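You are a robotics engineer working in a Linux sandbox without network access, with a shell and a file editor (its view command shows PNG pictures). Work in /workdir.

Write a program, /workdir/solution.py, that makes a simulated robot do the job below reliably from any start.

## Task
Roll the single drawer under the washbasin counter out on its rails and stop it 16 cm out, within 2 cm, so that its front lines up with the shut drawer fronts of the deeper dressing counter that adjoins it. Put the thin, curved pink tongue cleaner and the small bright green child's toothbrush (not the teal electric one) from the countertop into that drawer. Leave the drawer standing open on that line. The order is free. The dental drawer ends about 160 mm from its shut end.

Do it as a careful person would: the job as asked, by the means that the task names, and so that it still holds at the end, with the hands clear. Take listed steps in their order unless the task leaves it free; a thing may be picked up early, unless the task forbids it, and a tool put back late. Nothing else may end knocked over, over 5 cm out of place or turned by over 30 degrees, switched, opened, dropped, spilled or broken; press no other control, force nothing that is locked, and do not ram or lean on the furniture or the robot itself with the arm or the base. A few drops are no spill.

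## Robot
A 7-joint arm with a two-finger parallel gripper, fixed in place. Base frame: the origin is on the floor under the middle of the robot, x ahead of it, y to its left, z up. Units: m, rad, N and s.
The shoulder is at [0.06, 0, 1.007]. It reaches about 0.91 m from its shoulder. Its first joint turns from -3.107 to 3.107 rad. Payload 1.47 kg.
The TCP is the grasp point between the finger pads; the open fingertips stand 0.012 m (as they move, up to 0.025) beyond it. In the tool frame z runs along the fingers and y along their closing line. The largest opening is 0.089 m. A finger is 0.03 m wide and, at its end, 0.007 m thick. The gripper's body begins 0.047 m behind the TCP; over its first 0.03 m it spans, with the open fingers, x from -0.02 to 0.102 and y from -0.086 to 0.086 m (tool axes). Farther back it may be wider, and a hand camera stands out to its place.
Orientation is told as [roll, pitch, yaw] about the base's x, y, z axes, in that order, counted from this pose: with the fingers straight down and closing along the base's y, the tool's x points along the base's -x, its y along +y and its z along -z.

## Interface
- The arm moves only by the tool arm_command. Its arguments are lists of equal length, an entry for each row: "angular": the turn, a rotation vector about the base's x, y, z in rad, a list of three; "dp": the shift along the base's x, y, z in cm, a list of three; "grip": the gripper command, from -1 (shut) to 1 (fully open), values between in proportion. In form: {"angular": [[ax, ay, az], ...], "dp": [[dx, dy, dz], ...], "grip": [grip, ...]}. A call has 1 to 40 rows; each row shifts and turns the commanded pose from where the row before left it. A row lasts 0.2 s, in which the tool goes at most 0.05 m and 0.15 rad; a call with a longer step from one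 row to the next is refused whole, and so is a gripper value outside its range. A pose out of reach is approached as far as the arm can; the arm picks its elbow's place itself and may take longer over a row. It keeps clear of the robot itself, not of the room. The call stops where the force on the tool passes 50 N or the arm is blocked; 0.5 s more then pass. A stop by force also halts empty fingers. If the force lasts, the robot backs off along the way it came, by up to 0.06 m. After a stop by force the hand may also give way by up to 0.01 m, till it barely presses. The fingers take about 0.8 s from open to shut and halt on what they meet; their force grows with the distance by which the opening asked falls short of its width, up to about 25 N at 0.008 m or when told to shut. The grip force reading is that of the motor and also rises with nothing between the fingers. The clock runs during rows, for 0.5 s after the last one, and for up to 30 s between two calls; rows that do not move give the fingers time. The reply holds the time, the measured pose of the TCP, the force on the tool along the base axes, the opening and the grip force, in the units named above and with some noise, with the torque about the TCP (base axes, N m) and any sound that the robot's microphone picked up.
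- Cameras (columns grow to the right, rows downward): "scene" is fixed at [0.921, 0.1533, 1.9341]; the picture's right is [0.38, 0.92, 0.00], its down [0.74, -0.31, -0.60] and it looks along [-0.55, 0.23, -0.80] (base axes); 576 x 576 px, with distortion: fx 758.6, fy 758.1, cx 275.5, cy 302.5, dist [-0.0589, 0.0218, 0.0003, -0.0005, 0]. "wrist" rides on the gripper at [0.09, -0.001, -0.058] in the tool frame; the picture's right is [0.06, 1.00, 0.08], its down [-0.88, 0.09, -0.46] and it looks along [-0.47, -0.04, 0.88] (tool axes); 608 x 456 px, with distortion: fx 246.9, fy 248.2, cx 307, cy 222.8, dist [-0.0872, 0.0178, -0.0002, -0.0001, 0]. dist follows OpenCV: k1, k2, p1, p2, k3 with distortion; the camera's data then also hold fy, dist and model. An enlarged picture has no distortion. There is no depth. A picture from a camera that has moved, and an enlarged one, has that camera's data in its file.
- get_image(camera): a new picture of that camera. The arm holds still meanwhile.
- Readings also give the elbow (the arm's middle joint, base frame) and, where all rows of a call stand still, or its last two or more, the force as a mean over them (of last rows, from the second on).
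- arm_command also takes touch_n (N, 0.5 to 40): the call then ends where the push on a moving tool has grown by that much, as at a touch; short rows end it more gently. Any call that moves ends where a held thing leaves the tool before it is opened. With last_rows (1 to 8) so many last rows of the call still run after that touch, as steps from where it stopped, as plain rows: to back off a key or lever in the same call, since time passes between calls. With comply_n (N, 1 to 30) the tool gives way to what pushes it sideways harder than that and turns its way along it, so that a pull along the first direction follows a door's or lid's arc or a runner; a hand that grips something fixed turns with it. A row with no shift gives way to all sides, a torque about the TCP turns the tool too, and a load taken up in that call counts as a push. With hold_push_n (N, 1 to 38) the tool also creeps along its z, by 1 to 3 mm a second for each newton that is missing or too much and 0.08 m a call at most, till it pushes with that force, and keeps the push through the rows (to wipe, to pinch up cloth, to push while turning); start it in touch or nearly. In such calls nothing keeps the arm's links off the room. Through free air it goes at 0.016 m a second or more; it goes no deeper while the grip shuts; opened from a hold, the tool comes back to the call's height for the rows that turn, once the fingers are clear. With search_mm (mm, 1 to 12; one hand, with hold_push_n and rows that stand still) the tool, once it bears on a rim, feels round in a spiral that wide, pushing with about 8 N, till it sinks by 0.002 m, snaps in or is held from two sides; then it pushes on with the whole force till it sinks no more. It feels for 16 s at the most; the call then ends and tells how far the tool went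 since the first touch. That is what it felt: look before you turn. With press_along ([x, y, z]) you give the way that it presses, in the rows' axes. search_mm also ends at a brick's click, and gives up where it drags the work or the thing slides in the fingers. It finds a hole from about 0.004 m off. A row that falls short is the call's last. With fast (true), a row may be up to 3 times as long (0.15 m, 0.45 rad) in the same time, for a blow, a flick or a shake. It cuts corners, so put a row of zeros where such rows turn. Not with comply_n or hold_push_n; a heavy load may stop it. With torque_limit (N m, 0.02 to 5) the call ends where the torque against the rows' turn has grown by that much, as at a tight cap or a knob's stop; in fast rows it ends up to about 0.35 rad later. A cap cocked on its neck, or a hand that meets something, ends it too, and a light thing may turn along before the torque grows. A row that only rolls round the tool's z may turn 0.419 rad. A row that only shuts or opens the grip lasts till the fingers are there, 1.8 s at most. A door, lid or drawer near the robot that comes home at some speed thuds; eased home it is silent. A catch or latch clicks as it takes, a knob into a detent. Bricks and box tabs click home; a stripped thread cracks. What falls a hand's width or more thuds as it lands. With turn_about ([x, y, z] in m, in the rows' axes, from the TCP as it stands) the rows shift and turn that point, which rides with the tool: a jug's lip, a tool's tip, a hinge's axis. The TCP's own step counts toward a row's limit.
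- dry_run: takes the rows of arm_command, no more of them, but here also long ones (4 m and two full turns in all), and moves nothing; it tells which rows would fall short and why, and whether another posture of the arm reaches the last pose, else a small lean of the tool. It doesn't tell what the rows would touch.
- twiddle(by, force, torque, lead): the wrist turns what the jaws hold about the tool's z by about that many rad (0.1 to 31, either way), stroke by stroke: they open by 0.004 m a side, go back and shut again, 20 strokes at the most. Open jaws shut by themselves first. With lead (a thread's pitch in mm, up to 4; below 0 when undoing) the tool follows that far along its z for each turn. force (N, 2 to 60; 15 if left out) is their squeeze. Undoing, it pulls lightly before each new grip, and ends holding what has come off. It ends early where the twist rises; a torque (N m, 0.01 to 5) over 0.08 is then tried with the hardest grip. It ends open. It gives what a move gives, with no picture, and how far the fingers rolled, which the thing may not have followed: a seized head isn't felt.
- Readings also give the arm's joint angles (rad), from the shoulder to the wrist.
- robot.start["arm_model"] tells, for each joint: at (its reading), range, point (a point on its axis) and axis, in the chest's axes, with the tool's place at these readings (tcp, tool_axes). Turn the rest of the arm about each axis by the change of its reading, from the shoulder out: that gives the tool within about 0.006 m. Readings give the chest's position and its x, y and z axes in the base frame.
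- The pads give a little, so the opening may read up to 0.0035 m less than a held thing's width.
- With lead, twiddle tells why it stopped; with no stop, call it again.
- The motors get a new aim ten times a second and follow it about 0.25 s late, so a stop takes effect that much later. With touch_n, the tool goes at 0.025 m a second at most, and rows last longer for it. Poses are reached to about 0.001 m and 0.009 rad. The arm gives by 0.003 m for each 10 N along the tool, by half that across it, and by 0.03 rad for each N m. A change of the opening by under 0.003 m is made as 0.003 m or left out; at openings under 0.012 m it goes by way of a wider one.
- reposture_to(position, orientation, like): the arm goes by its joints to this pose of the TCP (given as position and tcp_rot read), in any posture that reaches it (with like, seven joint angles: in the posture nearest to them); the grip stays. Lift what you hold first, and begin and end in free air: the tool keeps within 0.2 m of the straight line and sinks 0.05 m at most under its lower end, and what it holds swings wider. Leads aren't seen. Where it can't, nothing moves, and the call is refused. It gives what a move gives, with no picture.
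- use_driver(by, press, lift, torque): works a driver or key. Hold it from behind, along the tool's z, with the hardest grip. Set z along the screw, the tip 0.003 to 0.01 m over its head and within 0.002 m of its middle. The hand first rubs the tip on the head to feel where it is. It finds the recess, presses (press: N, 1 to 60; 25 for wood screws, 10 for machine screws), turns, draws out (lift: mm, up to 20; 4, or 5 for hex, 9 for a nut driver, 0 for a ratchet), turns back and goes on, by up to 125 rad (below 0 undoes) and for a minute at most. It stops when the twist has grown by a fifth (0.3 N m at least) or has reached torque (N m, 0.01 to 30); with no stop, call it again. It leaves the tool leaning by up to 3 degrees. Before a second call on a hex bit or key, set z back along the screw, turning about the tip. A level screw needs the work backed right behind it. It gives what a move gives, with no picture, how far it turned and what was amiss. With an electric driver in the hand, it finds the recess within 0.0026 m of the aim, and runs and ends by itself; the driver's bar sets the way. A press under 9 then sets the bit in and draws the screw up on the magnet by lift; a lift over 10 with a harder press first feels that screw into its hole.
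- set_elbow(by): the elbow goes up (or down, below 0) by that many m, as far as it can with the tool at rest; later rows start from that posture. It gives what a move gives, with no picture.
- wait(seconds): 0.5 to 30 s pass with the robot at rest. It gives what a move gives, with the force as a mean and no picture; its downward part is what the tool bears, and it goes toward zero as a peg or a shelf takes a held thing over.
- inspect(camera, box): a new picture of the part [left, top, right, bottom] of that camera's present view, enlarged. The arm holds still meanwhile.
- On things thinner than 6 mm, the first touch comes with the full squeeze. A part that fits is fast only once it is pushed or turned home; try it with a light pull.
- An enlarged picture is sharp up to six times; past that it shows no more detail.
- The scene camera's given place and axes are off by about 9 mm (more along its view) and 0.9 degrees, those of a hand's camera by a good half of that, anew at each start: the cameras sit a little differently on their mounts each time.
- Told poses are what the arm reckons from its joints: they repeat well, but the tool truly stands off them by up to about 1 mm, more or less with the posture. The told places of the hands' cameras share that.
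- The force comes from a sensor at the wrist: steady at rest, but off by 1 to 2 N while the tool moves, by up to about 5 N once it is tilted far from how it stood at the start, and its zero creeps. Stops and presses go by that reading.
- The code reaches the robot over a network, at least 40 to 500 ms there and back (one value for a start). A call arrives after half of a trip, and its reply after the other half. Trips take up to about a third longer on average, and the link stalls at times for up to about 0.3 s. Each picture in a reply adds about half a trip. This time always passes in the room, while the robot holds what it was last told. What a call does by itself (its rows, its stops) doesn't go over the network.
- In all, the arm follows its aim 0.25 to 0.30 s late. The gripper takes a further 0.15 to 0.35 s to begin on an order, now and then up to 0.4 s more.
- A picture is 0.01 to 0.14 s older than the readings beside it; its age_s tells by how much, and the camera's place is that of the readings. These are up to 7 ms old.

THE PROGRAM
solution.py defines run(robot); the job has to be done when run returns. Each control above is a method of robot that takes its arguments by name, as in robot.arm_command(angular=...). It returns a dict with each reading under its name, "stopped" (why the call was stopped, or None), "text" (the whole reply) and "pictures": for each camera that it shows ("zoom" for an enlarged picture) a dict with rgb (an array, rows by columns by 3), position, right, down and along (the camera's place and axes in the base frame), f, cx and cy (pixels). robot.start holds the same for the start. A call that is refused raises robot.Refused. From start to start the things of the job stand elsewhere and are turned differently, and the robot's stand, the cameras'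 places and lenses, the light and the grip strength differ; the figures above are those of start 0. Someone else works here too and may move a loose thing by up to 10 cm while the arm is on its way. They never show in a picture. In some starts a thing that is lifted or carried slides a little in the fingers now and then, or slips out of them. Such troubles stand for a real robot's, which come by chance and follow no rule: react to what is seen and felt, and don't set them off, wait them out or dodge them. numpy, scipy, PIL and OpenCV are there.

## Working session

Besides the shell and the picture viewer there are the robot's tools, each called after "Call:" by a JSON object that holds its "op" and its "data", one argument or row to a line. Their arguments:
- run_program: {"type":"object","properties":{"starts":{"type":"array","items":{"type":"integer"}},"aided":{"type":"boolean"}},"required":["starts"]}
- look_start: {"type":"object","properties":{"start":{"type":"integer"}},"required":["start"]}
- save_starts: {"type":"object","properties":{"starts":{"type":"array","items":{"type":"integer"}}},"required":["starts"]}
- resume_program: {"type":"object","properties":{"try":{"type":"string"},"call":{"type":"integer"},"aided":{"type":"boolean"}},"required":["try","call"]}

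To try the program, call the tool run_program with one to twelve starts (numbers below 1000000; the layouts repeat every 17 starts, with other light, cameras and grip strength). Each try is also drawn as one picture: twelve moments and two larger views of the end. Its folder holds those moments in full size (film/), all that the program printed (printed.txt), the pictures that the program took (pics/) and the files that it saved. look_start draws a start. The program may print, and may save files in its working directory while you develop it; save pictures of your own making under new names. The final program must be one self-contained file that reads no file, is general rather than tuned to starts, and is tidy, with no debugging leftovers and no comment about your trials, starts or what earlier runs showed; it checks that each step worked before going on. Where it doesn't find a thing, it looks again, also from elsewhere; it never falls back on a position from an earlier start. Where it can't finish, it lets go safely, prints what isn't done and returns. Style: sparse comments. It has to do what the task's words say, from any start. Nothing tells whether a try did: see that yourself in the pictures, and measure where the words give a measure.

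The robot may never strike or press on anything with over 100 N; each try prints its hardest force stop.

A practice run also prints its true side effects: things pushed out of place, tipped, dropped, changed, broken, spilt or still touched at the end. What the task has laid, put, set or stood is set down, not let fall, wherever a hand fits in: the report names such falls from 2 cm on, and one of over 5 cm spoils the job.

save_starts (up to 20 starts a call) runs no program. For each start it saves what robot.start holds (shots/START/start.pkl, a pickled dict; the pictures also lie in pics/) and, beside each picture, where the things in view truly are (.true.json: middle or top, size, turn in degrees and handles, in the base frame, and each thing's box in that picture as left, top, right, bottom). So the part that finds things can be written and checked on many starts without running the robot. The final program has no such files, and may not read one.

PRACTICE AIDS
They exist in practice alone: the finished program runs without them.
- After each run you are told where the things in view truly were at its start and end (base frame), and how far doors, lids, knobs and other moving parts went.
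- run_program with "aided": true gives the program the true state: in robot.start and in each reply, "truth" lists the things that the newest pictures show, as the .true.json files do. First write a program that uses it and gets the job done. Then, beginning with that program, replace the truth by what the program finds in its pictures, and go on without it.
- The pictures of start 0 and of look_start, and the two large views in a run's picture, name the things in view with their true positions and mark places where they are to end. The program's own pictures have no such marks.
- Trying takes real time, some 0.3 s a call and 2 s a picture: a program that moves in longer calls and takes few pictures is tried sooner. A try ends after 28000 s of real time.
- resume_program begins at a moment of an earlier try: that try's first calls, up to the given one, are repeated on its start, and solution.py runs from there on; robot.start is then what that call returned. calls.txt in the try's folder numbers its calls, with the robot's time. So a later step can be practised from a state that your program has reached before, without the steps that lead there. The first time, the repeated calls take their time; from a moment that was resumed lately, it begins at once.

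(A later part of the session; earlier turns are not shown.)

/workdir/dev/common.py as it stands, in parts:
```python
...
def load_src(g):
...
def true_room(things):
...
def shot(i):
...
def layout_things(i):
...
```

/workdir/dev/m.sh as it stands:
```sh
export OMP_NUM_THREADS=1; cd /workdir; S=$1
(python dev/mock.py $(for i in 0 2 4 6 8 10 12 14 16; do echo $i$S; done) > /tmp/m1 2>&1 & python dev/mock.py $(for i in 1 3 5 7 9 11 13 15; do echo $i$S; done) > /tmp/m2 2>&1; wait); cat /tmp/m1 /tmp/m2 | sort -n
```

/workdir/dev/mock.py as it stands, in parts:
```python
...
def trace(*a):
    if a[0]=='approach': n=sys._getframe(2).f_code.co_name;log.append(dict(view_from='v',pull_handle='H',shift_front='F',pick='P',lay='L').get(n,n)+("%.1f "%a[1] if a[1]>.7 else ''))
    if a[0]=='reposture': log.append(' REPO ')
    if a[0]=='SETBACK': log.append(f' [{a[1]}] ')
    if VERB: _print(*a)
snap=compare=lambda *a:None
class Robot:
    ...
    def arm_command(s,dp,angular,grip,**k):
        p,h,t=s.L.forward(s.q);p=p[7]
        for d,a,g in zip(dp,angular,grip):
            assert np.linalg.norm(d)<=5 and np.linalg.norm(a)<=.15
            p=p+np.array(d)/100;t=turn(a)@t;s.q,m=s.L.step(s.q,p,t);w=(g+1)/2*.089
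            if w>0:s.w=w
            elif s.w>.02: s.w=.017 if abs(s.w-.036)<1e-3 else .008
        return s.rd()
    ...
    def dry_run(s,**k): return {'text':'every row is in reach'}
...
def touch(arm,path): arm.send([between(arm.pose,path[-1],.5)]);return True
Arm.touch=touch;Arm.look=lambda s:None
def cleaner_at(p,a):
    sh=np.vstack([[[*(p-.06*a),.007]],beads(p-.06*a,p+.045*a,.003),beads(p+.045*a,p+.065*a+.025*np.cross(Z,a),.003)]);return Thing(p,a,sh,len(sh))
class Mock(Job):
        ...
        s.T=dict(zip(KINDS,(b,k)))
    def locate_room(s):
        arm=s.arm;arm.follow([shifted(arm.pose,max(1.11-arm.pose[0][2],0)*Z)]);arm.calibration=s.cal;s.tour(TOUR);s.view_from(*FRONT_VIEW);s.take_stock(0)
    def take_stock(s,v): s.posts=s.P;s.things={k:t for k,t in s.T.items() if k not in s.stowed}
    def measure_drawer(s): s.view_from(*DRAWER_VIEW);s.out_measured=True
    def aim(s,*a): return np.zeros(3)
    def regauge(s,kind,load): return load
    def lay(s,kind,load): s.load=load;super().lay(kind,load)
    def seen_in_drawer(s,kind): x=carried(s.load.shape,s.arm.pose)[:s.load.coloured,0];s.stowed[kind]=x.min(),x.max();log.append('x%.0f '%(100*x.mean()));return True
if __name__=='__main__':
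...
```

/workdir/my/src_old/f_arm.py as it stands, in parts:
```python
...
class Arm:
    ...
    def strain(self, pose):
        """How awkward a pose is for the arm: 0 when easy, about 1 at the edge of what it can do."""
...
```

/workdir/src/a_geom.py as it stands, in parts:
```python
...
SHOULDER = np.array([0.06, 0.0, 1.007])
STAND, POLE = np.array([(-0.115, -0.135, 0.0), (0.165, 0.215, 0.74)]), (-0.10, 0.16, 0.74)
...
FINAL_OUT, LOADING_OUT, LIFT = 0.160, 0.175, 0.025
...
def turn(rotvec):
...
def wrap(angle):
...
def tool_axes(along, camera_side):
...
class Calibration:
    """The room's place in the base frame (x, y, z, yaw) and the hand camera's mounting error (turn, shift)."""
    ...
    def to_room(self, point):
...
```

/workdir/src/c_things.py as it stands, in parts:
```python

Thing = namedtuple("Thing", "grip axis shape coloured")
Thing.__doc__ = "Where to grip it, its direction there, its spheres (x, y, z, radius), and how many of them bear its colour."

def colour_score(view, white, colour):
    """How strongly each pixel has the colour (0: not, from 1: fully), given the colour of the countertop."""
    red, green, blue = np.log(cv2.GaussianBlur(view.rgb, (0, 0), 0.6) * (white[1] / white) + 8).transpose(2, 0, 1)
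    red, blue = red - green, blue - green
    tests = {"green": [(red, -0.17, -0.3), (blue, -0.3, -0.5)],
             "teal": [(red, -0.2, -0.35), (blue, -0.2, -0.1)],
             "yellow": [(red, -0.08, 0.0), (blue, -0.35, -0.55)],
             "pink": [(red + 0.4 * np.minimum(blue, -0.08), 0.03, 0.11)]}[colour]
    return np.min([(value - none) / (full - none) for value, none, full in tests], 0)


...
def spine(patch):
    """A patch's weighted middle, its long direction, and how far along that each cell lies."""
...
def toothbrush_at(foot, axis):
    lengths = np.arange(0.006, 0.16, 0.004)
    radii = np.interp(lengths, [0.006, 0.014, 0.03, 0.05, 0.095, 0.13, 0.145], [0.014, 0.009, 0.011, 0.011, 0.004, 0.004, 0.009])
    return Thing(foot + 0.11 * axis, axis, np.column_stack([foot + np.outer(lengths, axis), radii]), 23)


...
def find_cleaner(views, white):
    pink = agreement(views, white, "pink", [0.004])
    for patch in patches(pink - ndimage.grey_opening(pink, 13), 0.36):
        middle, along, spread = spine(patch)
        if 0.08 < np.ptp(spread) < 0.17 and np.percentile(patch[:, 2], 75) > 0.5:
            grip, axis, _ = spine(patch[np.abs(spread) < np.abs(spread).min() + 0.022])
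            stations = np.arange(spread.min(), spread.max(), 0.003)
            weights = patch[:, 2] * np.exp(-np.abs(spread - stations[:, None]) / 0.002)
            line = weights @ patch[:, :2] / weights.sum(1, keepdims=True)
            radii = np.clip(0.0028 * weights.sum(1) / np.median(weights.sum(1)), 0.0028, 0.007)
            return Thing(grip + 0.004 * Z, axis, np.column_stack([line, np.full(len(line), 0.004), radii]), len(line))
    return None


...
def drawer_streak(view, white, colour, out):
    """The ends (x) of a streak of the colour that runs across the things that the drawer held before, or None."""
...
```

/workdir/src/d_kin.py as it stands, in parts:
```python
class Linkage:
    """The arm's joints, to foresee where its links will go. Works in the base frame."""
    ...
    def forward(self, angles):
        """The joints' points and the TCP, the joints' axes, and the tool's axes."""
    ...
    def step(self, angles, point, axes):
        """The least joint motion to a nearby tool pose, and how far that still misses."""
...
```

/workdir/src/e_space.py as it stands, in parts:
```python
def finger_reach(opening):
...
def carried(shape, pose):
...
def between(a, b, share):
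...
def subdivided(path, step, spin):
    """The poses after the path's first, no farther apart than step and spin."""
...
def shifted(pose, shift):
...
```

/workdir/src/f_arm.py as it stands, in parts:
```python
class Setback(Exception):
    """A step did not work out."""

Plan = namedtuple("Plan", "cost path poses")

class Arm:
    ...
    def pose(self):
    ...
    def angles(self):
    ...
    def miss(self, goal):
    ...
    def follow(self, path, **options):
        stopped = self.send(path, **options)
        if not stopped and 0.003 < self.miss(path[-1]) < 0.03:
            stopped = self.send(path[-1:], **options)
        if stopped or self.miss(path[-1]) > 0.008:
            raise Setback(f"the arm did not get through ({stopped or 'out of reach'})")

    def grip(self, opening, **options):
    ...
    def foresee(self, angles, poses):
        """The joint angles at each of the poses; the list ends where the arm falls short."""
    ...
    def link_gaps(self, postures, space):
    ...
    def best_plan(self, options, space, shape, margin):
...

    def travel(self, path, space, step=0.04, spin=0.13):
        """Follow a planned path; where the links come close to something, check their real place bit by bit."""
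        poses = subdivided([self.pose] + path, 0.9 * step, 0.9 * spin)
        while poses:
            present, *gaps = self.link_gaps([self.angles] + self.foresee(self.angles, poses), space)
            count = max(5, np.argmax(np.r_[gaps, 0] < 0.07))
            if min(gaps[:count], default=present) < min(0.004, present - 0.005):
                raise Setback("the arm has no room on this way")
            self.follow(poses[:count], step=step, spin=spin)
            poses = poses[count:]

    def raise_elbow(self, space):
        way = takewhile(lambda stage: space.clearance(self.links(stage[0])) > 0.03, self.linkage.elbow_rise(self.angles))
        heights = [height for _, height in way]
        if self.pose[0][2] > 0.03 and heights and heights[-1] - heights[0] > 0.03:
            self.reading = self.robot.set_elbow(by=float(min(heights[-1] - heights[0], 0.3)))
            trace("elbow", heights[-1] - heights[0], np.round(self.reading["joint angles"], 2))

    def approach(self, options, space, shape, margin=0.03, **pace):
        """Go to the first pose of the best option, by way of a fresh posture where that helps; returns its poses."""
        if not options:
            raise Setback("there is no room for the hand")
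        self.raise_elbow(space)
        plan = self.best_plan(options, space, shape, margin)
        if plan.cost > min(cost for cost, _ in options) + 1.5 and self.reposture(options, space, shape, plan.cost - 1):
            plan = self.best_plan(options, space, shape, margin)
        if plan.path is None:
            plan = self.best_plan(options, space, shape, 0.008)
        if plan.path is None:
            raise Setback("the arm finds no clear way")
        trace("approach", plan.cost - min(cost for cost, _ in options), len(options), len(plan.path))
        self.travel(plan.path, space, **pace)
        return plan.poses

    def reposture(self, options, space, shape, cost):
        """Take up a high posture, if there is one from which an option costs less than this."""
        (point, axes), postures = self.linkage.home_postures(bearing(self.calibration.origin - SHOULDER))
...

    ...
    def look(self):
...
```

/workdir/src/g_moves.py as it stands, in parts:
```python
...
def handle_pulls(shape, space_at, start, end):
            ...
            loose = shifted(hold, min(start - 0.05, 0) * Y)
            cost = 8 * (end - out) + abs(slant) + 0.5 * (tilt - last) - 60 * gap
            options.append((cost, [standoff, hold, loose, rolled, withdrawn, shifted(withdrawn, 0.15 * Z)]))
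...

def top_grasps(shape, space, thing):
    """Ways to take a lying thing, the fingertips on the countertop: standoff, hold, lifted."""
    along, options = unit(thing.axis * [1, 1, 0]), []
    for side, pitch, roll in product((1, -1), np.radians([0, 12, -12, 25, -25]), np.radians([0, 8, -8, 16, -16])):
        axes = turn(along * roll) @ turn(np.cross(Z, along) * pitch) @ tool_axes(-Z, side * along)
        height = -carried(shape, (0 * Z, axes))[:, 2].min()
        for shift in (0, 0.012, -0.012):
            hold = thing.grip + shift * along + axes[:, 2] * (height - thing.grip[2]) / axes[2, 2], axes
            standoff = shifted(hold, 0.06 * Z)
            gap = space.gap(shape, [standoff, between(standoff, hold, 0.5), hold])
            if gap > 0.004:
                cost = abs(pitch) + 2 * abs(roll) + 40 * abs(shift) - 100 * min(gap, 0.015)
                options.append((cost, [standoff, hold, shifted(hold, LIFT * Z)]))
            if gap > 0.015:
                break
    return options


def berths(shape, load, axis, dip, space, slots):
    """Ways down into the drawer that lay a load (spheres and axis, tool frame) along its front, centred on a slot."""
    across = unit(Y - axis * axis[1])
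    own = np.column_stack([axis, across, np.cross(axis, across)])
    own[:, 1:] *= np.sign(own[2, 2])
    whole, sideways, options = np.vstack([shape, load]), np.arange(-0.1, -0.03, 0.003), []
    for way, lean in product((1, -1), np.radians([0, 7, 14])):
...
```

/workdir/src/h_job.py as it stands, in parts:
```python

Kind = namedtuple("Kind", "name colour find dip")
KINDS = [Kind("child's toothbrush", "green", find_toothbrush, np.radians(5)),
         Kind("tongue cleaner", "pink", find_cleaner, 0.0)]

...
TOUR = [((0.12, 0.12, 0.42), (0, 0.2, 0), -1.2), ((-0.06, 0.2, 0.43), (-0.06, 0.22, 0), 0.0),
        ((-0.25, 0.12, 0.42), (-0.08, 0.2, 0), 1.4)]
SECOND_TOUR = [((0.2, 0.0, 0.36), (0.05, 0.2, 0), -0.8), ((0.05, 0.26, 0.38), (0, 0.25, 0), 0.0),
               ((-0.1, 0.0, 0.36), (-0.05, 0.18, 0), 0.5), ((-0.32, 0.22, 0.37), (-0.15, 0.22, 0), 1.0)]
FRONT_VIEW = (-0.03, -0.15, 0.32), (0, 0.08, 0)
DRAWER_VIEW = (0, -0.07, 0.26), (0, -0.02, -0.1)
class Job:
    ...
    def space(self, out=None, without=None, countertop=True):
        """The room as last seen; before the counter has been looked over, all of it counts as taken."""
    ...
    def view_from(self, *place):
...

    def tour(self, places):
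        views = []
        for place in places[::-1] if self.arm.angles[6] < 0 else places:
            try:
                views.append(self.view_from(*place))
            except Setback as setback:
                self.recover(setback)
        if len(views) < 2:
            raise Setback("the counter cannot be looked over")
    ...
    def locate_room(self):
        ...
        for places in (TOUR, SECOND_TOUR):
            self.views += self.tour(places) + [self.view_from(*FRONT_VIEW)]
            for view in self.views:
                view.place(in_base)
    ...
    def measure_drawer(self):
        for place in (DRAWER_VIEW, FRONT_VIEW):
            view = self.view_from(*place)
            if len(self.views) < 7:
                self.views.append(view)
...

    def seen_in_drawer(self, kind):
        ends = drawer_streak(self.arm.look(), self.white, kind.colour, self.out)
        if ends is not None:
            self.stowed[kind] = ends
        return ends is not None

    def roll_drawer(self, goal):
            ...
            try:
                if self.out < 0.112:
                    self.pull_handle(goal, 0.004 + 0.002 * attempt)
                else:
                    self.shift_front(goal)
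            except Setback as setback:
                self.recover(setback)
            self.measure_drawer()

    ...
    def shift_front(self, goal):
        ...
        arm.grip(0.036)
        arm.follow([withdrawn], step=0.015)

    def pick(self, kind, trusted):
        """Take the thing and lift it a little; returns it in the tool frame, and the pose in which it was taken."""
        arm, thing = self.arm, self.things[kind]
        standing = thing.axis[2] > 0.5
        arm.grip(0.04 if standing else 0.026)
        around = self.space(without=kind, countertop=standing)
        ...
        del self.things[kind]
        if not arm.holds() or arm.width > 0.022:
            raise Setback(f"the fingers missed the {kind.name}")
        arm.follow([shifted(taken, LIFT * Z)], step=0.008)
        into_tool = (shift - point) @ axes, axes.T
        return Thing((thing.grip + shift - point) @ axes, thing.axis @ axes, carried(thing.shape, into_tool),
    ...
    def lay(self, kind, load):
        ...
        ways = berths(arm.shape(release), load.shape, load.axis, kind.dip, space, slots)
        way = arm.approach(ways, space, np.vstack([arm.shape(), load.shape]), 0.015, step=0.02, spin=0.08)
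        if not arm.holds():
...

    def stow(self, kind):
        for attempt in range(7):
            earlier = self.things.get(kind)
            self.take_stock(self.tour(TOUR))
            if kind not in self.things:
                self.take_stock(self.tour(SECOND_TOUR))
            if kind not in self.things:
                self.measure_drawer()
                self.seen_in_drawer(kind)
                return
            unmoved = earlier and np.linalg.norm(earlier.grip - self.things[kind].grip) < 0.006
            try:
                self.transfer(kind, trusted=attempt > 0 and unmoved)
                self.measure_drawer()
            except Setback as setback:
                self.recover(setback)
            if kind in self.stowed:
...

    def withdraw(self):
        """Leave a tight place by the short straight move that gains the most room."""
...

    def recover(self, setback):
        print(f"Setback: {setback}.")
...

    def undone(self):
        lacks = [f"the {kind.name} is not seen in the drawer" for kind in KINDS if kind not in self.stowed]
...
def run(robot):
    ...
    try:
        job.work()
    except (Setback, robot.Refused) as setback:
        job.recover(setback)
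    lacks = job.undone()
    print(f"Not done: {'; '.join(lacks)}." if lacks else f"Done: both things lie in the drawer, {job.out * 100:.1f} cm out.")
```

View /workdir/my/a.png

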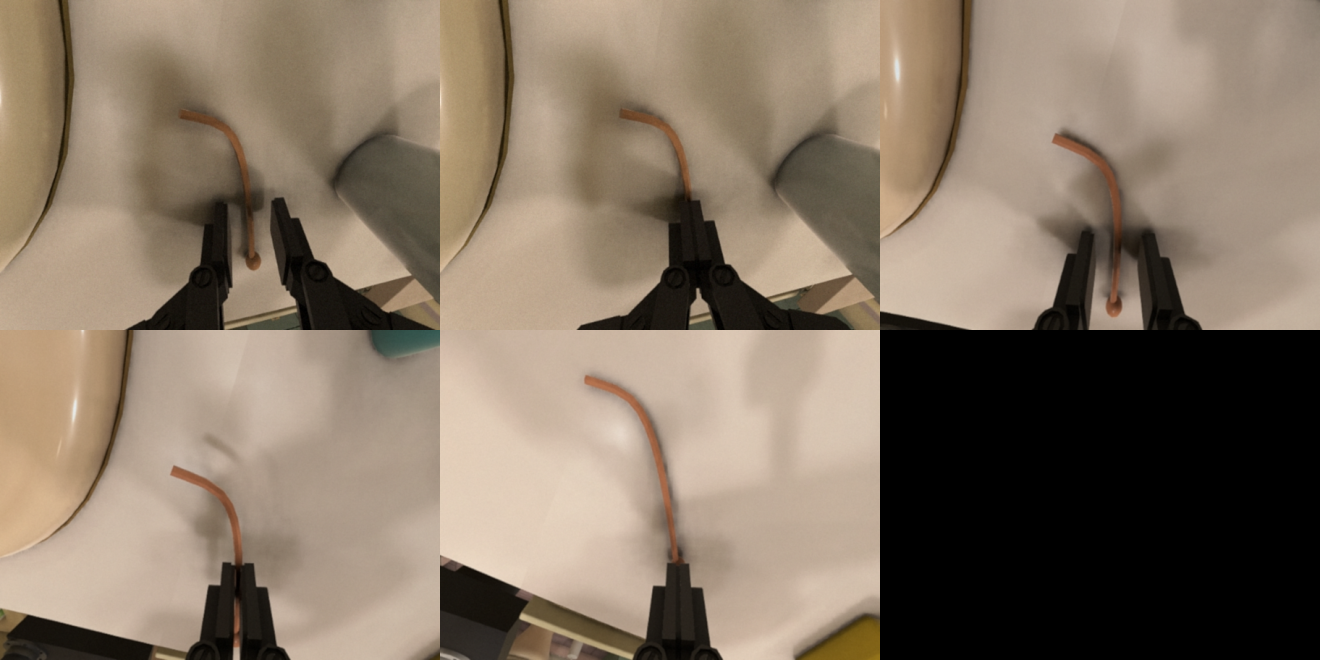

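```bash
cd /workdir && grep -h "blocked" runs/*/trace.txt runs/*/printed.txt 2>/dev/null | grep -v SETBACK | cut -c1-220 | head -20; python - <<'E'
import re,glob,pickle,numpy as np
np.set_printoptions(precision=3,suppress=True,linewidth=200)
Q=[]
for f in glob.glob('/workdir/runs/*/trace.txt'):
    for l in open(f):
        m=re.search(r'off ([\d.]+) q \[([^\]]*)\]',l)
        if m and float(m.group(1))<10: Q.append(list(map(float,m.group(2).split())))
Q=np.array(Q);print(len(Q));print(Q.min(0));print(Q.max(0))
print(Q[np.argsort(-Q[:,3])[:12]])
s=pickle.load(open('/workdir/shots/18/start.pkl','rb'));print(np.array(s['arm_model']['range']).T)
E
cat > /tmp/t.py <<'E'
import sys;sys.path.insert(0,'/workdir/dev')
from common import *
load_src(globals())
for i in list(range(17))+[18,35,52]:
    c=Calibration(true_room(layout_things(i) if i<17 else shot(i)[1]));print(i,c.to_room(SHOULDER).round(3),c.to_room(POLE)[:2].round(3),np.degrees(wrap(c.values[3])).round())
s,_=shot(18);L=Linkage(s)
for q in ([-2.3,-0.18,1.99,2.81,1.28,1.08,1.69],[-2.67,-0.69,2.33,2.66,1.52,1.46,1.91]):
    print(L.forward(np.array(q))[0])
E
python /tmp/t.py
```

```text
move t=32.4 [ 0.0132 -0.0279 -0.1037] off [ 0.0071 -0.0108  0.0065] q [-2.49  1.    0.17  2.29 -1.39 -0.85  1.78] F [0.  0.2 0.1] 0.0216 stopped in row 14: the arm was blocked; the commanded pose is now the measured one 
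move t=75 [ 0.02  -0.209 -0.031] off 701.1 q [-2.3  -0.18  1.99  2.81  1.28  1.08  1.69] F [-0. -0.  0.] 0.022 stopped in row 7: the arm was blocked (arm near the robot's body); the commanded pose is now the measured one
Setback: the arm did not get through (stopped in row 7: the arm was blocked (arm near the robot's body); the commanded pose is now the measured one).
1175
[-2.67 -0.96 -1.46  0.61 -2.22  0.21 -2.87]
[2.28 1.5  2.61 2.86 2.17 1.96 2.95]
[[-2.02 -0.46 -0.25  2.86  0.92  0.92  0.02]
 [ 1.63 -0.51 -0.52  2.85 -1.42  0.91 -0.08]
 [-2.   -0.59 -0.25  2.75  0.76  1.06 -0.04]
 [-2.47  0.03  0.51  2.72 -0.03  0.4   1.15]
 [-2.47  0.03  0.51  2.72 -0.03  0.4   1.15]
 [-1.55  0.03 -0.4   2.72  0.02  0.4  -2.02]
 [-1.91  0.31 -0.28  2.71  1.58  0.87 -0.78]
 [ 1.29 -0.23  0.35  2.71 -1.05  0.48  0.29]
 [-1.55  0.03 -0.4   2.71  0.02  0.4  -2.02]
 [ 1.92 -0.59 -0.17  2.7  -1.43  0.79  1.37]
 [ 1.14 -0.81 -0.43  2.7  -1.25  1.12  2.45]
 [-1.87 -0.52 -0.31  2.69  0.72  1.02 -0.49]]
[[-3.054 -2.025 -3.054 -0.052 -3.054 -1.658 -3.054]
 [ 3.054  2.059  3.054  3.159  3.054  3.107  3.054]]
0 [-0.311 -0.458  0.209] [-0.474 -0.301] -1.0
1 [-0.119 -0.436  0.21 ] [-0.346 -0.438] -45.0
2 [-0.345 -0.385  0.216] [-0.571 -0.404] -50.0
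3 [-0.263 -0.461  0.215] [-0.434 -0.313] -4.0
4 [-0.292 -0.501  0.203] [-0.446 -0.335] 2.0
5 [-0.062 -0.453  0.203] [ 0.089 -0.622] -177.0
6 [-0.295 -0.473  0.199] [-0.52  -0.497] -51.0
7 [-0.325 -0.439  0.208] [-0.502 -0.298] -6.0
8 [-0.342 -0.492  0.202] [-0.506 -0.335] -1.0
9 [-0.297 -0.496  0.198] [-0.459 -0.337] -1.0
10 [-0.324 -0.492  0.2  ] [-0.486 -0.334] -1.0
11 [-0.178 -0.481  0.216] [-0.403 -0.506] -52.0
12 [-0.364 -0.42   0.212] [-0.54  -0.277] -6.0
13 [-0.032 -0.514  0.206] [-0.258 -0.5  ] -41.0
14 [-0.342 -0.409  0.208] [-0.507 -0.254] -2.0
15 [-0.332 -0.485  0.214] [-0.507 -0.342] -6.0
16 [ 0.28  -0.434  0.216] [ 0.054 -0.452] -49.0
18 [-0.119 -0.436  0.21 ] [-0.346 -0.438] -45.0
35 [-0.119 -0.436  0.21 ] [-0.346 -0.438] -45.0
52 [-0.119 -0.436  0.21 ] [-0.346 -0.438] -45.0
[[ 0.0601  0.0002  1.007 ]
 [ 0.0601  0.0002  1.007 ]
 [ 0.0951  0.0393  1.2953]
 [ 0.1449  0.0231  1.2914]
 [ 0.2844 -0.0741  0.9842]
 [ 0.2844 -0.0741  0.9842]
 [ 0.3072 -0.0513  0.8652]
 [ 0.323   0.0613  0.7677]]
[[ 0.0601  0.0002  1.007 ]
 [ 0.0601  0.0002  1.007 ]
 [ 0.2263  0.0849  1.233 ]
 [ 0.2684  0.0637  1.2099]
 [ 0.2991 -0.1058  0.9039]
 [ 0.2991 -0.1058  0.9039]
 [ 0.2997 -0.0669  0.787 ]
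 [ 0.3178  0.0564  0.7039]]
```

```bash
cd /workdir && python dev/mont.py my/a.png 2 480 runs/013_start18/film/09_67s.png runs/013_start18/film/11_75s.png
```

```text
(no output)
```

View /workdir/my/a.png

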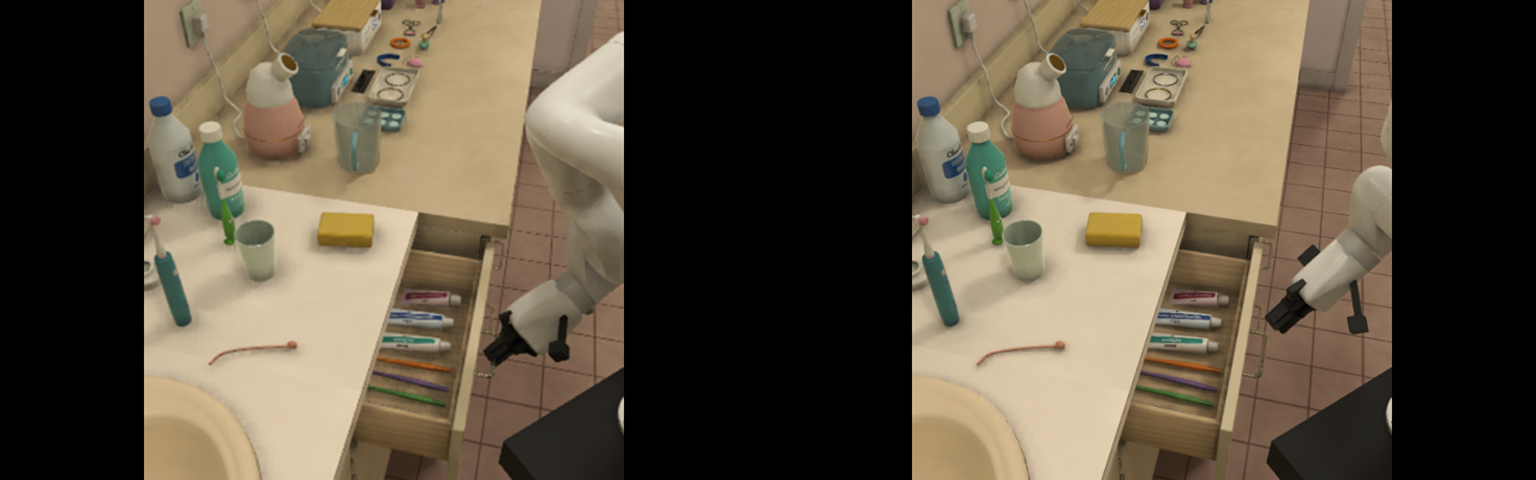

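```bash
cd /workdir && tail -8 runs/013_start18/calls.txt | cut -c1-900; cat > /tmp/t.py <<'E'
import sys,re;sys.path.insert(0,'/workdir/dev')
from common import *
load_src(globals())
s,_=shot(18);L=Linkage(s);R=[]
for f in glob.glob('/workdir/runs/*/trace.txt'):
    for l in open(f):
        m=re.search(r'off ([\d.]+) q \[([^\]]*)\]',l)
        if m and float(m.group(1))<10:
            q=np.array(list(map(float,m.group(2).split())));p=L.forward(q)[0];R.append([np.linalg.norm((p[5]-SHOULDER)[:2]),*p[5],*p[6],q[3]])
R=np.array(R);R=R[R[:,3]<1.2];print(R[np.argsort(R[:,0])[:25]].round(3))
E
python /tmp/t.py
```

```text
30 64.0 s arm_command
31 67.2 s arm_command
32 68.8 s arm_command
33 70.3 s arm_command
34 71.4 s dry_run
35 72.9 s dry_run
36 74.9 s arm_command
37 75.0 s get_image
[[ 0.193  0.227  0.096  1.195  0.317  0.146  1.127  2.7  ]
 [ 0.206 -0.076 -0.155  1.09  -0.089 -0.229  0.991  2.86 ]
 [ 0.209  0.161  0.183  1.091  0.198  0.252  0.996  2.85 ]
 [ 0.211 -0.081 -0.157  1.149 -0.089 -0.243  1.062  2.75 ]
 [ 0.216  0.031  0.214  1.168  0.018  0.317  1.102  2.7  ]
 [ 0.226  0.19   0.185  1.193  0.222  0.295  1.147  2.62 ]
 [ 0.227  0.229  0.151  1.187  0.307  0.242  1.156  2.63 ]
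 [ 0.23  -0.083 -0.181  1.152 -0.088 -0.267  1.064  2.69 ]
 [ 0.234  0.052  0.234  1.182  0.045  0.339  1.118  2.62 ]
 [ 0.234  0.284 -0.068  1.168  0.376  0.004  1.129  2.65 ]
 [ 0.238  0.294  0.042  1.196  0.391  0.095  1.142  2.58 ]
 [ 0.245  0.211  0.194  1.196  0.251  0.293  1.135  2.56 ]
 [ 0.247  0.267  0.135  1.129  0.358  0.186  1.064  2.68 ]
 [ 0.247  0.265  0.137  1.129  0.357  0.189  1.064  2.68 ]
 [ 0.247  0.265  0.137  1.129  0.357  0.189  1.064  2.68 ]
 [ 0.251  0.019  0.248  1.158  0.021  0.346  1.084  2.62 ]
 [ 0.251 -0.088 -0.203  1.156 -0.09  -0.288  1.068  2.62 ]
 [ 0.253  0.244  0.173  1.154  0.325  0.226  1.078  2.62 ]
 [ 0.253  0.301 -0.078  0.886  0.3   -0.041  0.768  2.66 ]
 [ 0.257  0.286  0.122  1.154  0.353  0.175  1.065  2.61 ]
 [ 0.257  0.304 -0.079  0.886  0.304 -0.041  0.769  2.65 ]
 [ 0.257  0.305 -0.078  0.886  0.304 -0.04   0.769  2.65 ]
 [ 0.257  0.039  0.256  1.078  0.021  0.337  0.987  2.71 ]
 [ 0.258  0.305 -0.081  0.889  0.305 -0.043  0.772  2.65 ]
 [ 0.258 -0.092 -0.209  0.943 -0.089 -0.231  0.821  2.71 ]]
```

```bash
cd /workdir && cp solution.py my/last_good.py && cat > solution.py <<'E'
import numpy as np
np.set_printoptions(precision=3,suppress=True)
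def run(robot):
    f=open('trace.txt','a')
    def rows(d,n): return dict(dp=[list(d)]*n,angular=[[0,0,0]]*n,grip=[-.5]*n)
    for d,n in (((0,0,1),30),((0,0,3.6),8),((0,0,30),1),((-1,0,0),15),((-1,0,2),15)):
        print(d,n,robot.dry_run(**rows(d,n))['text'][:500],file=f)
    for i in range(14):
        r=robot.arm_command(**rows((0,0,1),2));print(r['position'],r['joint angles'],r['stopped'],file=f)
        if i in(3,7): print(robot.dry_run(**rows((-1,0,0),15))['text'][:500],file=f)
E
```

```text
(no output)
```

Call:
{"op": "resume_program", "data": {
  "try": "013_start18",
  "call": 33
}}

```text
start 18: the program ran to its end; ended at 87 s after 21 calls; force stops 0; side effects: none; picture: runs/014_start18/film.png
truly, at the start (base frame, m): dental drawer middle [0.596, 0.361, 0.658], slid to 0.0 (shut 0.0, open 0.374); tongue cleaner middle [0.452, 0.476, 0.803], turned 168.0 degrees; child toothbrush middle [0.72, 0.409, 0.88], turned -53.0 degrees
truly, at the end (base frame, m): dental drawer middle [0.472, 0.238, 0.658], slid to 0.1745 (shut 0.0, open 0.374); tongue cleaner middle [0.452, 0.476, 0.803], turned 168.0 degrees; dental drawer inside top [0.515, 0.281, 0.628], turned -45.0 degrees; child toothbrush middle [0.72, 0.409, 0.88], turned -53.0 degrees; sponge middle [0.619, 0.222, 0.813]; toothpaste tube middle [0.453, 0.188, 0.642], turned -44.0 degrees; whitening paste tube middle [0.498, 0.147, 0.641], turned -45.0 degrees; denture cream tube middle [0.523, 0.087, 0.642], turned -45.0 degrees; toothbrush middle [0.422, 0.22, 0.637], turned -43.0 degrees; toothbrush middle [0.398, 0.244, 0.637], turned -48.0 degrees; toothbrush middle [0.375, 0.267, 0.637], turned -47.0 degrees; toothbrush middle [0.351, 0.291, 0.637],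 turned -48.0 degrees; toothbrush middle [0.328, 0.315, 0.637], turned -47.0 degrees; fifth floss lid middle [0.524, 0.284, 0.67], turned to -0.0 degrees (shut 0.0, open 120.0); sixth floss lid middle [0.575, 0.233, 0.67], turned to -0.0 degrees (shut 0.0, open 120.0); fourth floss lid middle [0.472, 0.337, 0.67], turned to -0.0 degrees (shut 0.0, open 120.0)
truly, parts that move: dental drawer slides from 0 (shut) to 374 (open) mm: 0 at the start, 0 to 174.5 on the way, 174.5 at the end; teal toothbrush button slides from 0 (shut) to 2 (open) mm: -0 at the start, -0 to -0 on the way, -0 at the end; facial steamer switch turns from -11 (shut) to 11 (open) degrees: -11 at the start, -11 to -11 on the way, -11 at the end; narrow cupboard door turns from 0 (shut) to 105 (open) degrees: 0 at the start, 0 to 0 on the way, 0 at the end; fifth floss lid turns from 0 (shut) to 120 (open) degrees: -0 at the start, -0 to -0 on the way, -0 at the end; sixth floss lid turns from 0 (shut) to 120 (open) degrees: -0 at the start, -0 to -0 on the way, -0 at the end; fourth floss lid turns from 0 (shut) to 120 (open) degrees: -0 at the start, -0 to -0 on the way, -0 at the end
```

```bash
cd /workdir && cut -c1-520 runs/014_start18/trace.txt
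```

```text
(0, 0, 1) 30 would fall short: row 28, 29, 30 (row 28: joint 1, 7 at its end (1 is at the shoulder); short by 0.012 m and 0.0 rad; another posture of the arm reaches the last pose)
(0, 0, 3.6) 8 would fall short: row 8 (row 8: joint 1, 7 at its end (1 is at the shoulder); short by 0.022 m and 0.0 rad; another posture of the arm reaches the last pose)
(0, 0, 30) 1 would fall short: row 1 (row 1: joint 1, 7 at its end (1 is at the shoulder); short by 0.034 m and 0.0 rad; another posture of the arm reaches the last pose)
(-1, 0, 0) 15 would fall short: row 7, 8, 9, 10, 11, 12, 13, 14, 15 (row 7: the arm would meet the robot's body; short by 0.006 m and 0.0 rad; no clear posture reaches the last pose from here)
(-1, 0, 2) 15 would fall short: row 5, 6, 7, 8, 9, 10, 11, 12, 13, 14, 15 (row 5: the arm would meet the robot's body; short by 0.01 m and 0.0 rad; no clear posture reaches the last pose from here; it does with the tool turned by [0.122, 0.122, 0.192] rad about the base axes)
[0.3172, 0.0564, 0.7235] [-2.613, -0.606, 2.255, 2.697, 1.471, 1.436, 1.957] None
[0.3172, 0.0564, 0.7431] [-2.569, -0.501, 2.189, 2.728, 1.405, 1.393, 2.014] None
[0.3176, 0.0558, 0.7633] [-2.492, -0.387, 2.087, 2.759, 1.333, 1.346, 2.084] None
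[0.3174, 0.0558, 0.7829] [-2.398, -0.248, 1.967, 2.789, 1.243, 1.272, 2.169] None
would fall short: row 7, 8, 9, 10, 11, 12, 13, 14, 15 (row 7: the arm would meet the robot's body; short by 0.008 m and 0.0 rad; no clear posture reaches the last pose from here)
[0.3172, 0.056, 0.8033] [-2.471, 0.023, 2.007, 2.829, 1.066, 1.091, 2.328] None
[0.3171, 0.0563, 0.8229] [-2.588, 0.204, 2.096, 2.859, 0.92, 1.009, 2.478] None
[0.3174, 0.0565, 0.843] [-2.674, 0.347, 2.161, 2.882, 0.794, 0.983, 2.623] None
[0.3175, 0.0559, 0.8636] [-2.754, 0.454, 2.227, 2.89, 0.703, 0.995, 2.744] None
would fall short: row 4, 5, 6, 7, 8, 9, 10, 11, 12, 13, 14, 15 (row 4: the arm would meet the robot's body; short by 0.008 m and 0.0 rad; no clear posture reaches the last pose from here)
[0.3179, 0.0557, 0.8833] [-2.813, 0.539, 2.281, 2.889, 0.641, 1.026, 2.841] None
[0.3169, 0.0558, 0.9034] [-2.862, 0.614, 2.332, 2.883, 0.595, 1.065, 2.93] None
[0.3169, 0.0557, 0.9236] [-2.915, 0.668, 2.391, 2.868, 0.578, 1.117, 2.997] None
[0.3169, 0.0557, 0.9434] [-2.937, 0.724, 2.424, 2.848, 0.557, 1.159, 3.065] None
[0.3175, 0.0567, 0.9634] [-3.046, 0.714, 2.548, 2.813, 0.616, 1.244, 3.067] None
[0.3191, 0.0553, 0.9715] [-3.06, 0.703, 2.56, 2.791, 0.627, 1.278, 3.06] None
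```

```bash
cd /workdir && python - <<'E'
import re
def sub(f,a,b):
    s=open(f).read();assert s.count(a)==1,(f,a,s.count(a));open(f,'w').write(s.replace(a,b))
def block(f,start,end,new):
    s=open(f).read();i=s.index(start);j=s.index(end,i) if end else len(s);open(f,'w').write(s[:i]+new+s[j:])
f='src/f_arm.py'
sub(f,'''Plan = namedtuple''','''class Stuck(Setback):
    """The arm's own posture keeps it from going on."""


Plan = namedtuple''')
sub(f,'''        if stopped or self.miss(path[-1]) > 0.008:
            raise Setback(f"the arm did not get through ({stopped or 'out of reach'})")
''','''        if stopped and "blocked" not in stopped:
            raise Setback(f"the move ended early ({stopped})")
        if stopped or self.miss(path[-1]) > 0.008:
            raise Stuck(f"the arm did not get through ({stopped or 'out of reach'})")
''')
block(f,'    def travel(','    def raise_elbow(','''    def travel(self, path, space, pace=1.0):
        """Follow a planned path, slowly where the arm is cramped and bit by bit where its links pass close to something."""
        poses = subdivided([self.pose] + path, 0.036 * pace, 0.12 * pace)
        while poses:
            postures = [self.angles] + self.foresee(self.angles, poses)
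            present, *gaps = self.link_gaps(postures, space)
            count = max(5, np.argmax(np.r_[gaps, 0] < 0.07))
            if min(gaps[:count], default=present) < min(0.004, present - 0.005):
                raise Stuck("the arm has no room on this way")
            self.follow(poses[:count], step=0.013 if self.linkage.strain(postures[:count + 1]).max() > 0.3 else 0.04)
            poses = poses[count:]

''')
block(f,'    def approach(','    def reposture(','''    def choose(self, options, space, shape, margin):
        """The best plan, after taking up a fresh posture where that helps."""
        self.raise_elbow(space)
        plan = self.best_plan(options, space, shape, margin)
        if plan.cost > min(cost for cost, _ in options) + 1.5 and self.reposture(options, space, shape, plan.cost - 1):
            plan = self.best_plan(options, space, shape, margin)
        if plan.path is None:
            plan = self.best_plan(options, space, shape, min(0.008, space.gap(shape, [self.pose]) - 0.001))
        if plan.path is None:
            raise Setback("the arm finds no clear way")
        trace("approach", plan.cost - min(cost for cost, _ in options), len(options), len(plan.path))
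        return plan

    def approach(self, options, space, shape, margin=0.03, pace=1.0):
        """Go to the first pose of the best option, planning anew where the arm gets stuck; returns its poses."""
        if not options:
            raise Setback("there is no room for the hand")
        for slowness in (1, 2, 3):
            with suppress(Stuck):
                plan = self.choose(options, space, shape, margin)
                self.travel(plan.path, space, pace / slowness)
                return plan.poses
        raise Setback("the arm keeps getting stuck")

''')
f='src/g_moves.py'
sub(f,'cost = 8 * (end - out)','cost = 4 * (end - out)')
block(f,'def top_grasps(','def berths(','''def top_grasps(shape, space, thing):
    """Ways to take a lying thing, the fingertips on the countertop: standoff, hold, lifted."""
    options = []
    for rank, (grip, along) in enumerate(thing.grips):
        steepest = np.arcsin((grip[2] - 0.0025) / 0.02)
        rolls = [roll for roll in np.radians([0, 4, -4, 14, -14]) if abs(roll) < steepest]
        for side, pitch, roll in product((1, -1), np.radians([0, 12, -12, 25, -25, 38, -38]), rolls):
            axes = turn(along * roll) @ turn(np.cross(Z, along) * pitch) @ tool_axes(-Z, side * along)
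            corners = carried(shape, (0 * Z, axes))[:, :3]
            lowest = corners[corners[:, 2] < corners[:, 2].min() + 0.002]
            tips = finger_reach(0) * axes[:, 2]
            tips += along * ((lowest.mean(0) - tips) @ along)
            hold = np.r_[(grip - tips)[:2], -lowest[:, 2].min()], axes
            standoff = shifted(hold, 0.03 * (Z - axes[:, 2]))
            gap = space.gap(shape, [standoff, between(standoff, hold, 0.5), hold])
            if gap > 0.004:
                cost = 0.3 * rank + 2 * abs(pitch) + 3 * abs(roll) - 100 * min(gap, 0.015)
                options.append((cost, [standoff, hold, shifted(hold, LIFT * Z)]))
        if sum(cost < 0.3 * rank - 0.8 for cost, _ in options) > 6:
            break
    return options


''')
f='src/c_things.py'
block(f,'Thing = namedtuple','def colour_score','''class Thing(namedtuple("Thing", "grips shape coloured")):
    """Places to grip it (point, direction), the best first; its spheres (x, y, z, radius); how many bear its colour."""

    @property
    def grip(self):
        return self.grips[0][0]

    @property
    def axis(self):
        return self.grips[0][1]


''')
sub(f,'''    return Thing(foot + 0.11 * axis, axis, np.column_stack''','''    grips = [(foot + length * axis, axis) for length in (0.11, 0.09, 0.07, 0.05, 0.125, 0.035)]
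    return Thing(grips, np.column_stack''')
sub(f,'''            grip, axis, _ = spine(patch[np.abs(spread) < np.abs(spread).min() + 0.022])
''','''            aways = np.abs(spread - np.array([0, 0.012, -0.012, 0.024, -0.024, 0.036, -0.036])[:, None])
            parts = [spine(patch[away < away.min() + 0.022])[:2] for away in aways]
            grips = [(point + 0.004 * Z, way) for point, way in parts if abs(way @ parts[0][1]) > 0.985]
''')
sub(f,'Thing(grip + 0.004 * Z, axis, np.column_stack','Thing(grips, np.column_stack')
f='src/h_job.py'
sub(f,'''Kind = namedtuple("Kind", "name colour find dip")
KINDS = [Kind("child's toothbrush", "green", find_toothbrush, np.radians(5)),
         Kind("tongue cleaner", "pink", find_cleaner, 0.0)]''','''Kind = namedtuple("Kind", "name colour find opening dip")
KINDS = [Kind("child's toothbrush", "green", find_toothbrush, 0.04, np.radians(5)),
         Kind("tongue cleaner", "pink", find_cleaner, 0.022, 0.0)]''')
block(f,'    def tour(','    def locate_room(','''    def tour(self, places):
        places = places[::-1] if self.arm.angles[6] < 0 else places
        views = [view for place in places if (view := self.attempt(self.view_from, *place))]
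        if len(views) < 2:
            raise Setback("the counter cannot be looked over")
        return views

''')
sub(f,'''            self.views += self.tour(places) + [self.view_from(*FRONT_VIEW)]
''','''            self.views += filter(None, self.tour(places) + [self.attempt(self.view_from, *FRONT_VIEW)])
''')
sub(f,'''        for place in (DRAWER_VIEW, FRONT_VIEW):
            view = self.view_from(*place)
''','''        for view in filter(None, (self.attempt(self.view_from, *place) for place in (DRAWER_VIEW, FRONT_VIEW) * 2)):
''')
block(f,'            try:\n                if self.out < 0.112','            self.measure_drawer()','''            if self.out < 0.112:
                self.attempt(self.pull_handle, goal, 0.004 + 0.002 * attempt)
            else:
                self.attempt(self.shift_front, goal)
''')
sub(f,'arm.grip(0.04 if standing else 0.026)','arm.grip(kind.opening)')
sub(f,'arm.width > 0.022:','arm.width > kind.opening - 0.01:')
block(f,'        into_tool = ','    def aim(','''        grips = [((grip + shift - point) @ axes, along @ axes) for grip, along in thing.grips]
        return Thing(grips, carried(thing.shape, ((shift - point) @ axes, axes.T)), thing.coloured), taken

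''')
sub(f,'0.015, step=0.02, spin=0.08)','0.015, pace=0.55)')
block(f,'    def stow(','    def withdraw(','''    def stow(self, kind):
        for attempt in range(4):
            earlier = self.things.get(kind)
            self.take_stock(self.tour(TOUR))
            if kind not in self.things:
                self.take_stock(self.tour(SECOND_TOUR))
            found = self.things.get(kind)
            if found:
                unmoved = earlier and np.linalg.norm(earlier.grip - found.grip) < 0.006
                self.attempt(self.transfer, kind, attempt > 0 and unmoved)
            if not found or self.arm.pose[0][1] < 0:
                self.measure_drawer()
                if kind in self.stowed or self.seen_in_drawer(kind) or not found:
                    return

''')
block(f,'    def recover(','    def undone(','''    def attempt(self, step, *arguments):
        """The step's result; after a setback, let go, back off and return None."""
        arm = self.arm
        try:
            return step(*arguments)
        except (Setback, arm.robot.Refused) as setback:
            print(f"Setback: {setback}.")
            trace("SETBACK", setback)
            snap(arm)
        with suppress(arm.robot.Refused):
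            if arm.opening == 0:
                arm.grip(max(arm.width + 0.012, 0.016))
            self.withdraw()
        return None

    def work(self):
        self.locate_room()
        self.measure_drawer()
        for kind in KINDS * 2:
            if kind not in self.stowed:
                self.roll_drawer(LOADING_OUT)
                if self.out > FINAL_OUT:
                    self.attempt(self.stow, kind)
        self.roll_drawer(FINAL_OUT)

''')
sub(f,'''    try:
        job.work()
    except (Setback, robot.Refused) as setback:
        job.recover(setback)
''','''    job.attempt(job.work)
''')
f='dev/mock.py'
sub(f,'sys._getframe(2)','sys._getframe(3)')
sub(f,'return Thing(p,a,sh,len(sh))','return Thing([(p+d*a,a) for d in (0,.012,-.012,-.024,-.036)],sh,len(sh))')
sub(f,"elif s.w>.02:","elif s.w>.018:")
E
cat > dev/ed.py <<'E'
def sub(f,a,b):
    s=open(f).read();assert s.count(a)==1,(f,a,s.count(a));open(f,'w').write(s.replace(a,b))
def block(f,start,end,new):
    s=open(f).read();i=s.index(start);j=s.index(end,i) if end else len(s);open(f,'w').write(s[:i]+new+s[j:])
E
nproc; time bash dev/m.sh
```

```text
2
0 FAIL the counter cannot be looked over vvv 1s
1 FAIL the counter cannot be looked over vvv 1s
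2 FAIL the counter cannot be looked over vvv 1s
3 FAIL the counter cannot be looked over vvv 1s
4 FAIL the counter cannot be looked over vvv 1s
5 FAIL the counter cannot be looked over vvv 0s
6 FAIL the counter cannot be looked over vvv 1s
7 FAIL the counter cannot be looked over vvv 1s
8 FAIL the counter cannot be looked over vvv 1s
9 FAIL the counter cannot be looked over vvv 1s
10 FAIL the counter cannot be looked over vvv 1s
11 FAIL the counter cannot be looked over vvv 1s
12 FAIL the counter cannot be looked over vvv 1s
13 FAIL the counter cannot be looked over vvv 1s
14 FAIL the counter cannot be looked over vvv 1s
15 FAIL the counter cannot be looked over vvv 1s
16 FAIL the counter cannot be looked over vvv 1s
real	0m5.666s
user	0m10.287s
sys	0m0.138s
```

```bash
cd /workdir && python - <<'E'
import sys;sys.path.insert(0,'dev');from ed import *
sub('dev/mock.py','Arm.look=lambda s:None','Arm.look=lambda s:1')
f='src/h_job.py'
block(f,'    def stow(','    def withdraw(','''    def stow(self, kind):
        for attempt in range(4):
            earlier = self.things.get(kind)
            self.take_stock(self.tour(TOUR))
            if kind not in self.things:
                self.take_stock(self.tour(SECOND_TOUR))
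            if kind not in self.things:
                self.measure_drawer()
                return self.look_in_drawer(kind)
            unmoved = earlier and np.linalg.norm(earlier.grip - self.things[kind].grip) < 0.006
            self.attempt(self.transfer, kind, attempt > 0 and unmoved)
            if kind in self.stowed:
                return

''')
sub(f,'''    def seen_in_drawer(self, kind):
        ends = drawer_streak(self.arm.look(), self.white, kind.colour, self.out)
        if ends is not None:
            self.stowed[kind] = ends
        return ends is not None
''','''    def look_in_drawer(self, kind):
        if kind not in self.stowed:
            ends = drawer_streak(self.arm.look(), self.white, kind.colour, self.out)
            if ends is not None:
                self.stowed[kind] = ends
''')
sub(f,'        self.seen_in_drawer(kind)\n','        self.look_in_drawer(kind)\n')
sub(f,'''step=0.015)

    def put_back''','''step=0.015)
        self.measure_drawer()
        self.look_in_drawer(kind)

    def put_back''')
sub(f,'''                return self.look_in_drawer(kind)
''','''                self.look_in_drawer(kind)
                return
''')
sub('dev/mock.py',"def seen_in_drawer(s,kind): x=","def look_in_drawer(s,kind):\n      if kind not in s.stowed: x=")
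E
time bash dev/m.sh; bash dev/m.sh :2
```

```text
0 ok  vvvvvHvvvvPLx-11 vvvvPLx9 vFv 6s
1 ok  vvvvvH1.7 v0.8 vvvPL1.1 x-11 vvvvPLx9 vFv 9s
2 ok  vvvvvHvvvvPLx11 vvvvPLx-9 vFv 5s
3 ok  vvvvvHvvvvPLx-11 vvvvPLx9 vFv 6s
4 ok  vvvvvHvvvvPLx11 vvvvPLx-9 vFv 6s
5 ok  vvvvvH2.0 vFvvvvPLx11 vvvvPLx-9 vFv 9s
6 ok  vvvvvHvvvvPL0.7 x-11 vvvvPLx9 vFv 5s
7 ok  vvvvvHvvvvPLx-11 vvvvPLx9 vFv 6s
8 ok  vvvvvHvvvvPLx-11 vvvvPLx9 vFv 5s
9 ok  vvvvvHvvvvPLx-11 vvvvPLx9 vFv 6s
10 ok  vvvvvHvvvvPLx11 vvvvPLx-9 vFv 5s
11 ok  vvvvvH0.7 vvvvPLx11 vvvvPLx-9 vFv 6s
12 ok  vvvvvHvvvvPLx-11 vvvvPLx9 vFv 6s
13 ok  vvvvv REPO H1.5 vFvvvvPLx11 vvvvPLx-9 vFv 7s
14 ok  vvvvvHvvvvPLx-11 vvvvPLx9 vFv 6s
15 ok  vvvvvHvvvvPL0.9 x-11 vvvvPLx9 vFv 6s
16 ok  vvvv1.1 vH1.1 vFvvvvPLx11 vvvvPLx-9 vFv 7s
0:2 ok  vvvvvHvvvvP1.5 Lx11 vvvvPLx-9 vFv 7s
1:2 FAIL  vvvvvH1.7 v0.8 vvv [the arm finds no clear way] vvv [the arm finds no clear way] vvv [the arm finds no clear way] vvv [the arm finds no clear way] vvvPLx7 vvvv [the arm finds no clear way] vvv [the arm finds no clear way] vvv [the 19s
2:2 ok  vvvvvHvvvvPLx4 vvvvPLx-9 vFv 6s
3:2 FAIL  vvvvvHvvvv [there is no room for the hand] vvv [there is no room for the hand] vvv [there is no room for the hand] vvv [there is no room for the hand] vvvPLx7 vvvv [there is no room for the hand] vvv [there is no room for the hand 10s
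4:2 ok  vvvvvHvvvvP0.8 Lx11 vvvvPLx-9 vFv 6s
5:2 FAIL  vvvvvH2.0 vFvvvv [there is no room for the hand] vvv [there is no room for the hand] vvv [there is no room for the hand] vvv [there is no room for the hand] vvvPLx7 vvvv [there is no room for the hand] vvv [there is no room for th 13s
6:2 ok  vvvvvHvvvvPLx11 vvvvPLx-9 vFv 5s
7:2 ok  vvvvvHvvvvP1.2  REPO Lx11 vvvvPLx-9 vFv 17s
8:2 ok  vvvvvHvvvvPLx11 vvvvPLx-9 vFv 5s
9:2 ok  vvvvvHvvvvPLx11 vvvvPLx-9 vFv 5s
10:2 FAIL  vvvvvHvvvvPLx11 vvvv [there is no room for the hand] vvv [there is no room for the hand] vvv [there is no room for the hand] vvv [there is no room for the hand] vvv [there is no room for the hand] vvv [there is no room for the han 9s
11:2 ok  vvvvvH0.7 vvvvP1.3 L0.8 x-4 vvvvPLx9 vFv 6s
12:2 ok  vvvvvHvvvvPLx11 vvvvPLx-9 vFv 6s
13:2 ok  vvvvv REPO H1.5 vFvvvvP1.2 Lx4 vvvvPLx-9 vFv 8s
14:2 ok  vvvvvHvvvvP0.9 Lx11 vvvvPLx-9 vFv 6s
15:2 ok  vvvvvHvvvvP1.9 Lx-4 vvvvPLx9 vFv 7s
16:2 FAIL  vvvv1.1 vH1.1 vFvvvv [there is no room for the hand] vvv [there is no room for the hand] vvv [there is no room for the hand] vvv [there is no room for the hand] vvvPLx8 vvvv [there is no room for the hand] vvv [there is no room fo 11s
real	0m56.360s
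user	1m47.316s
sys	0m0.097s
```

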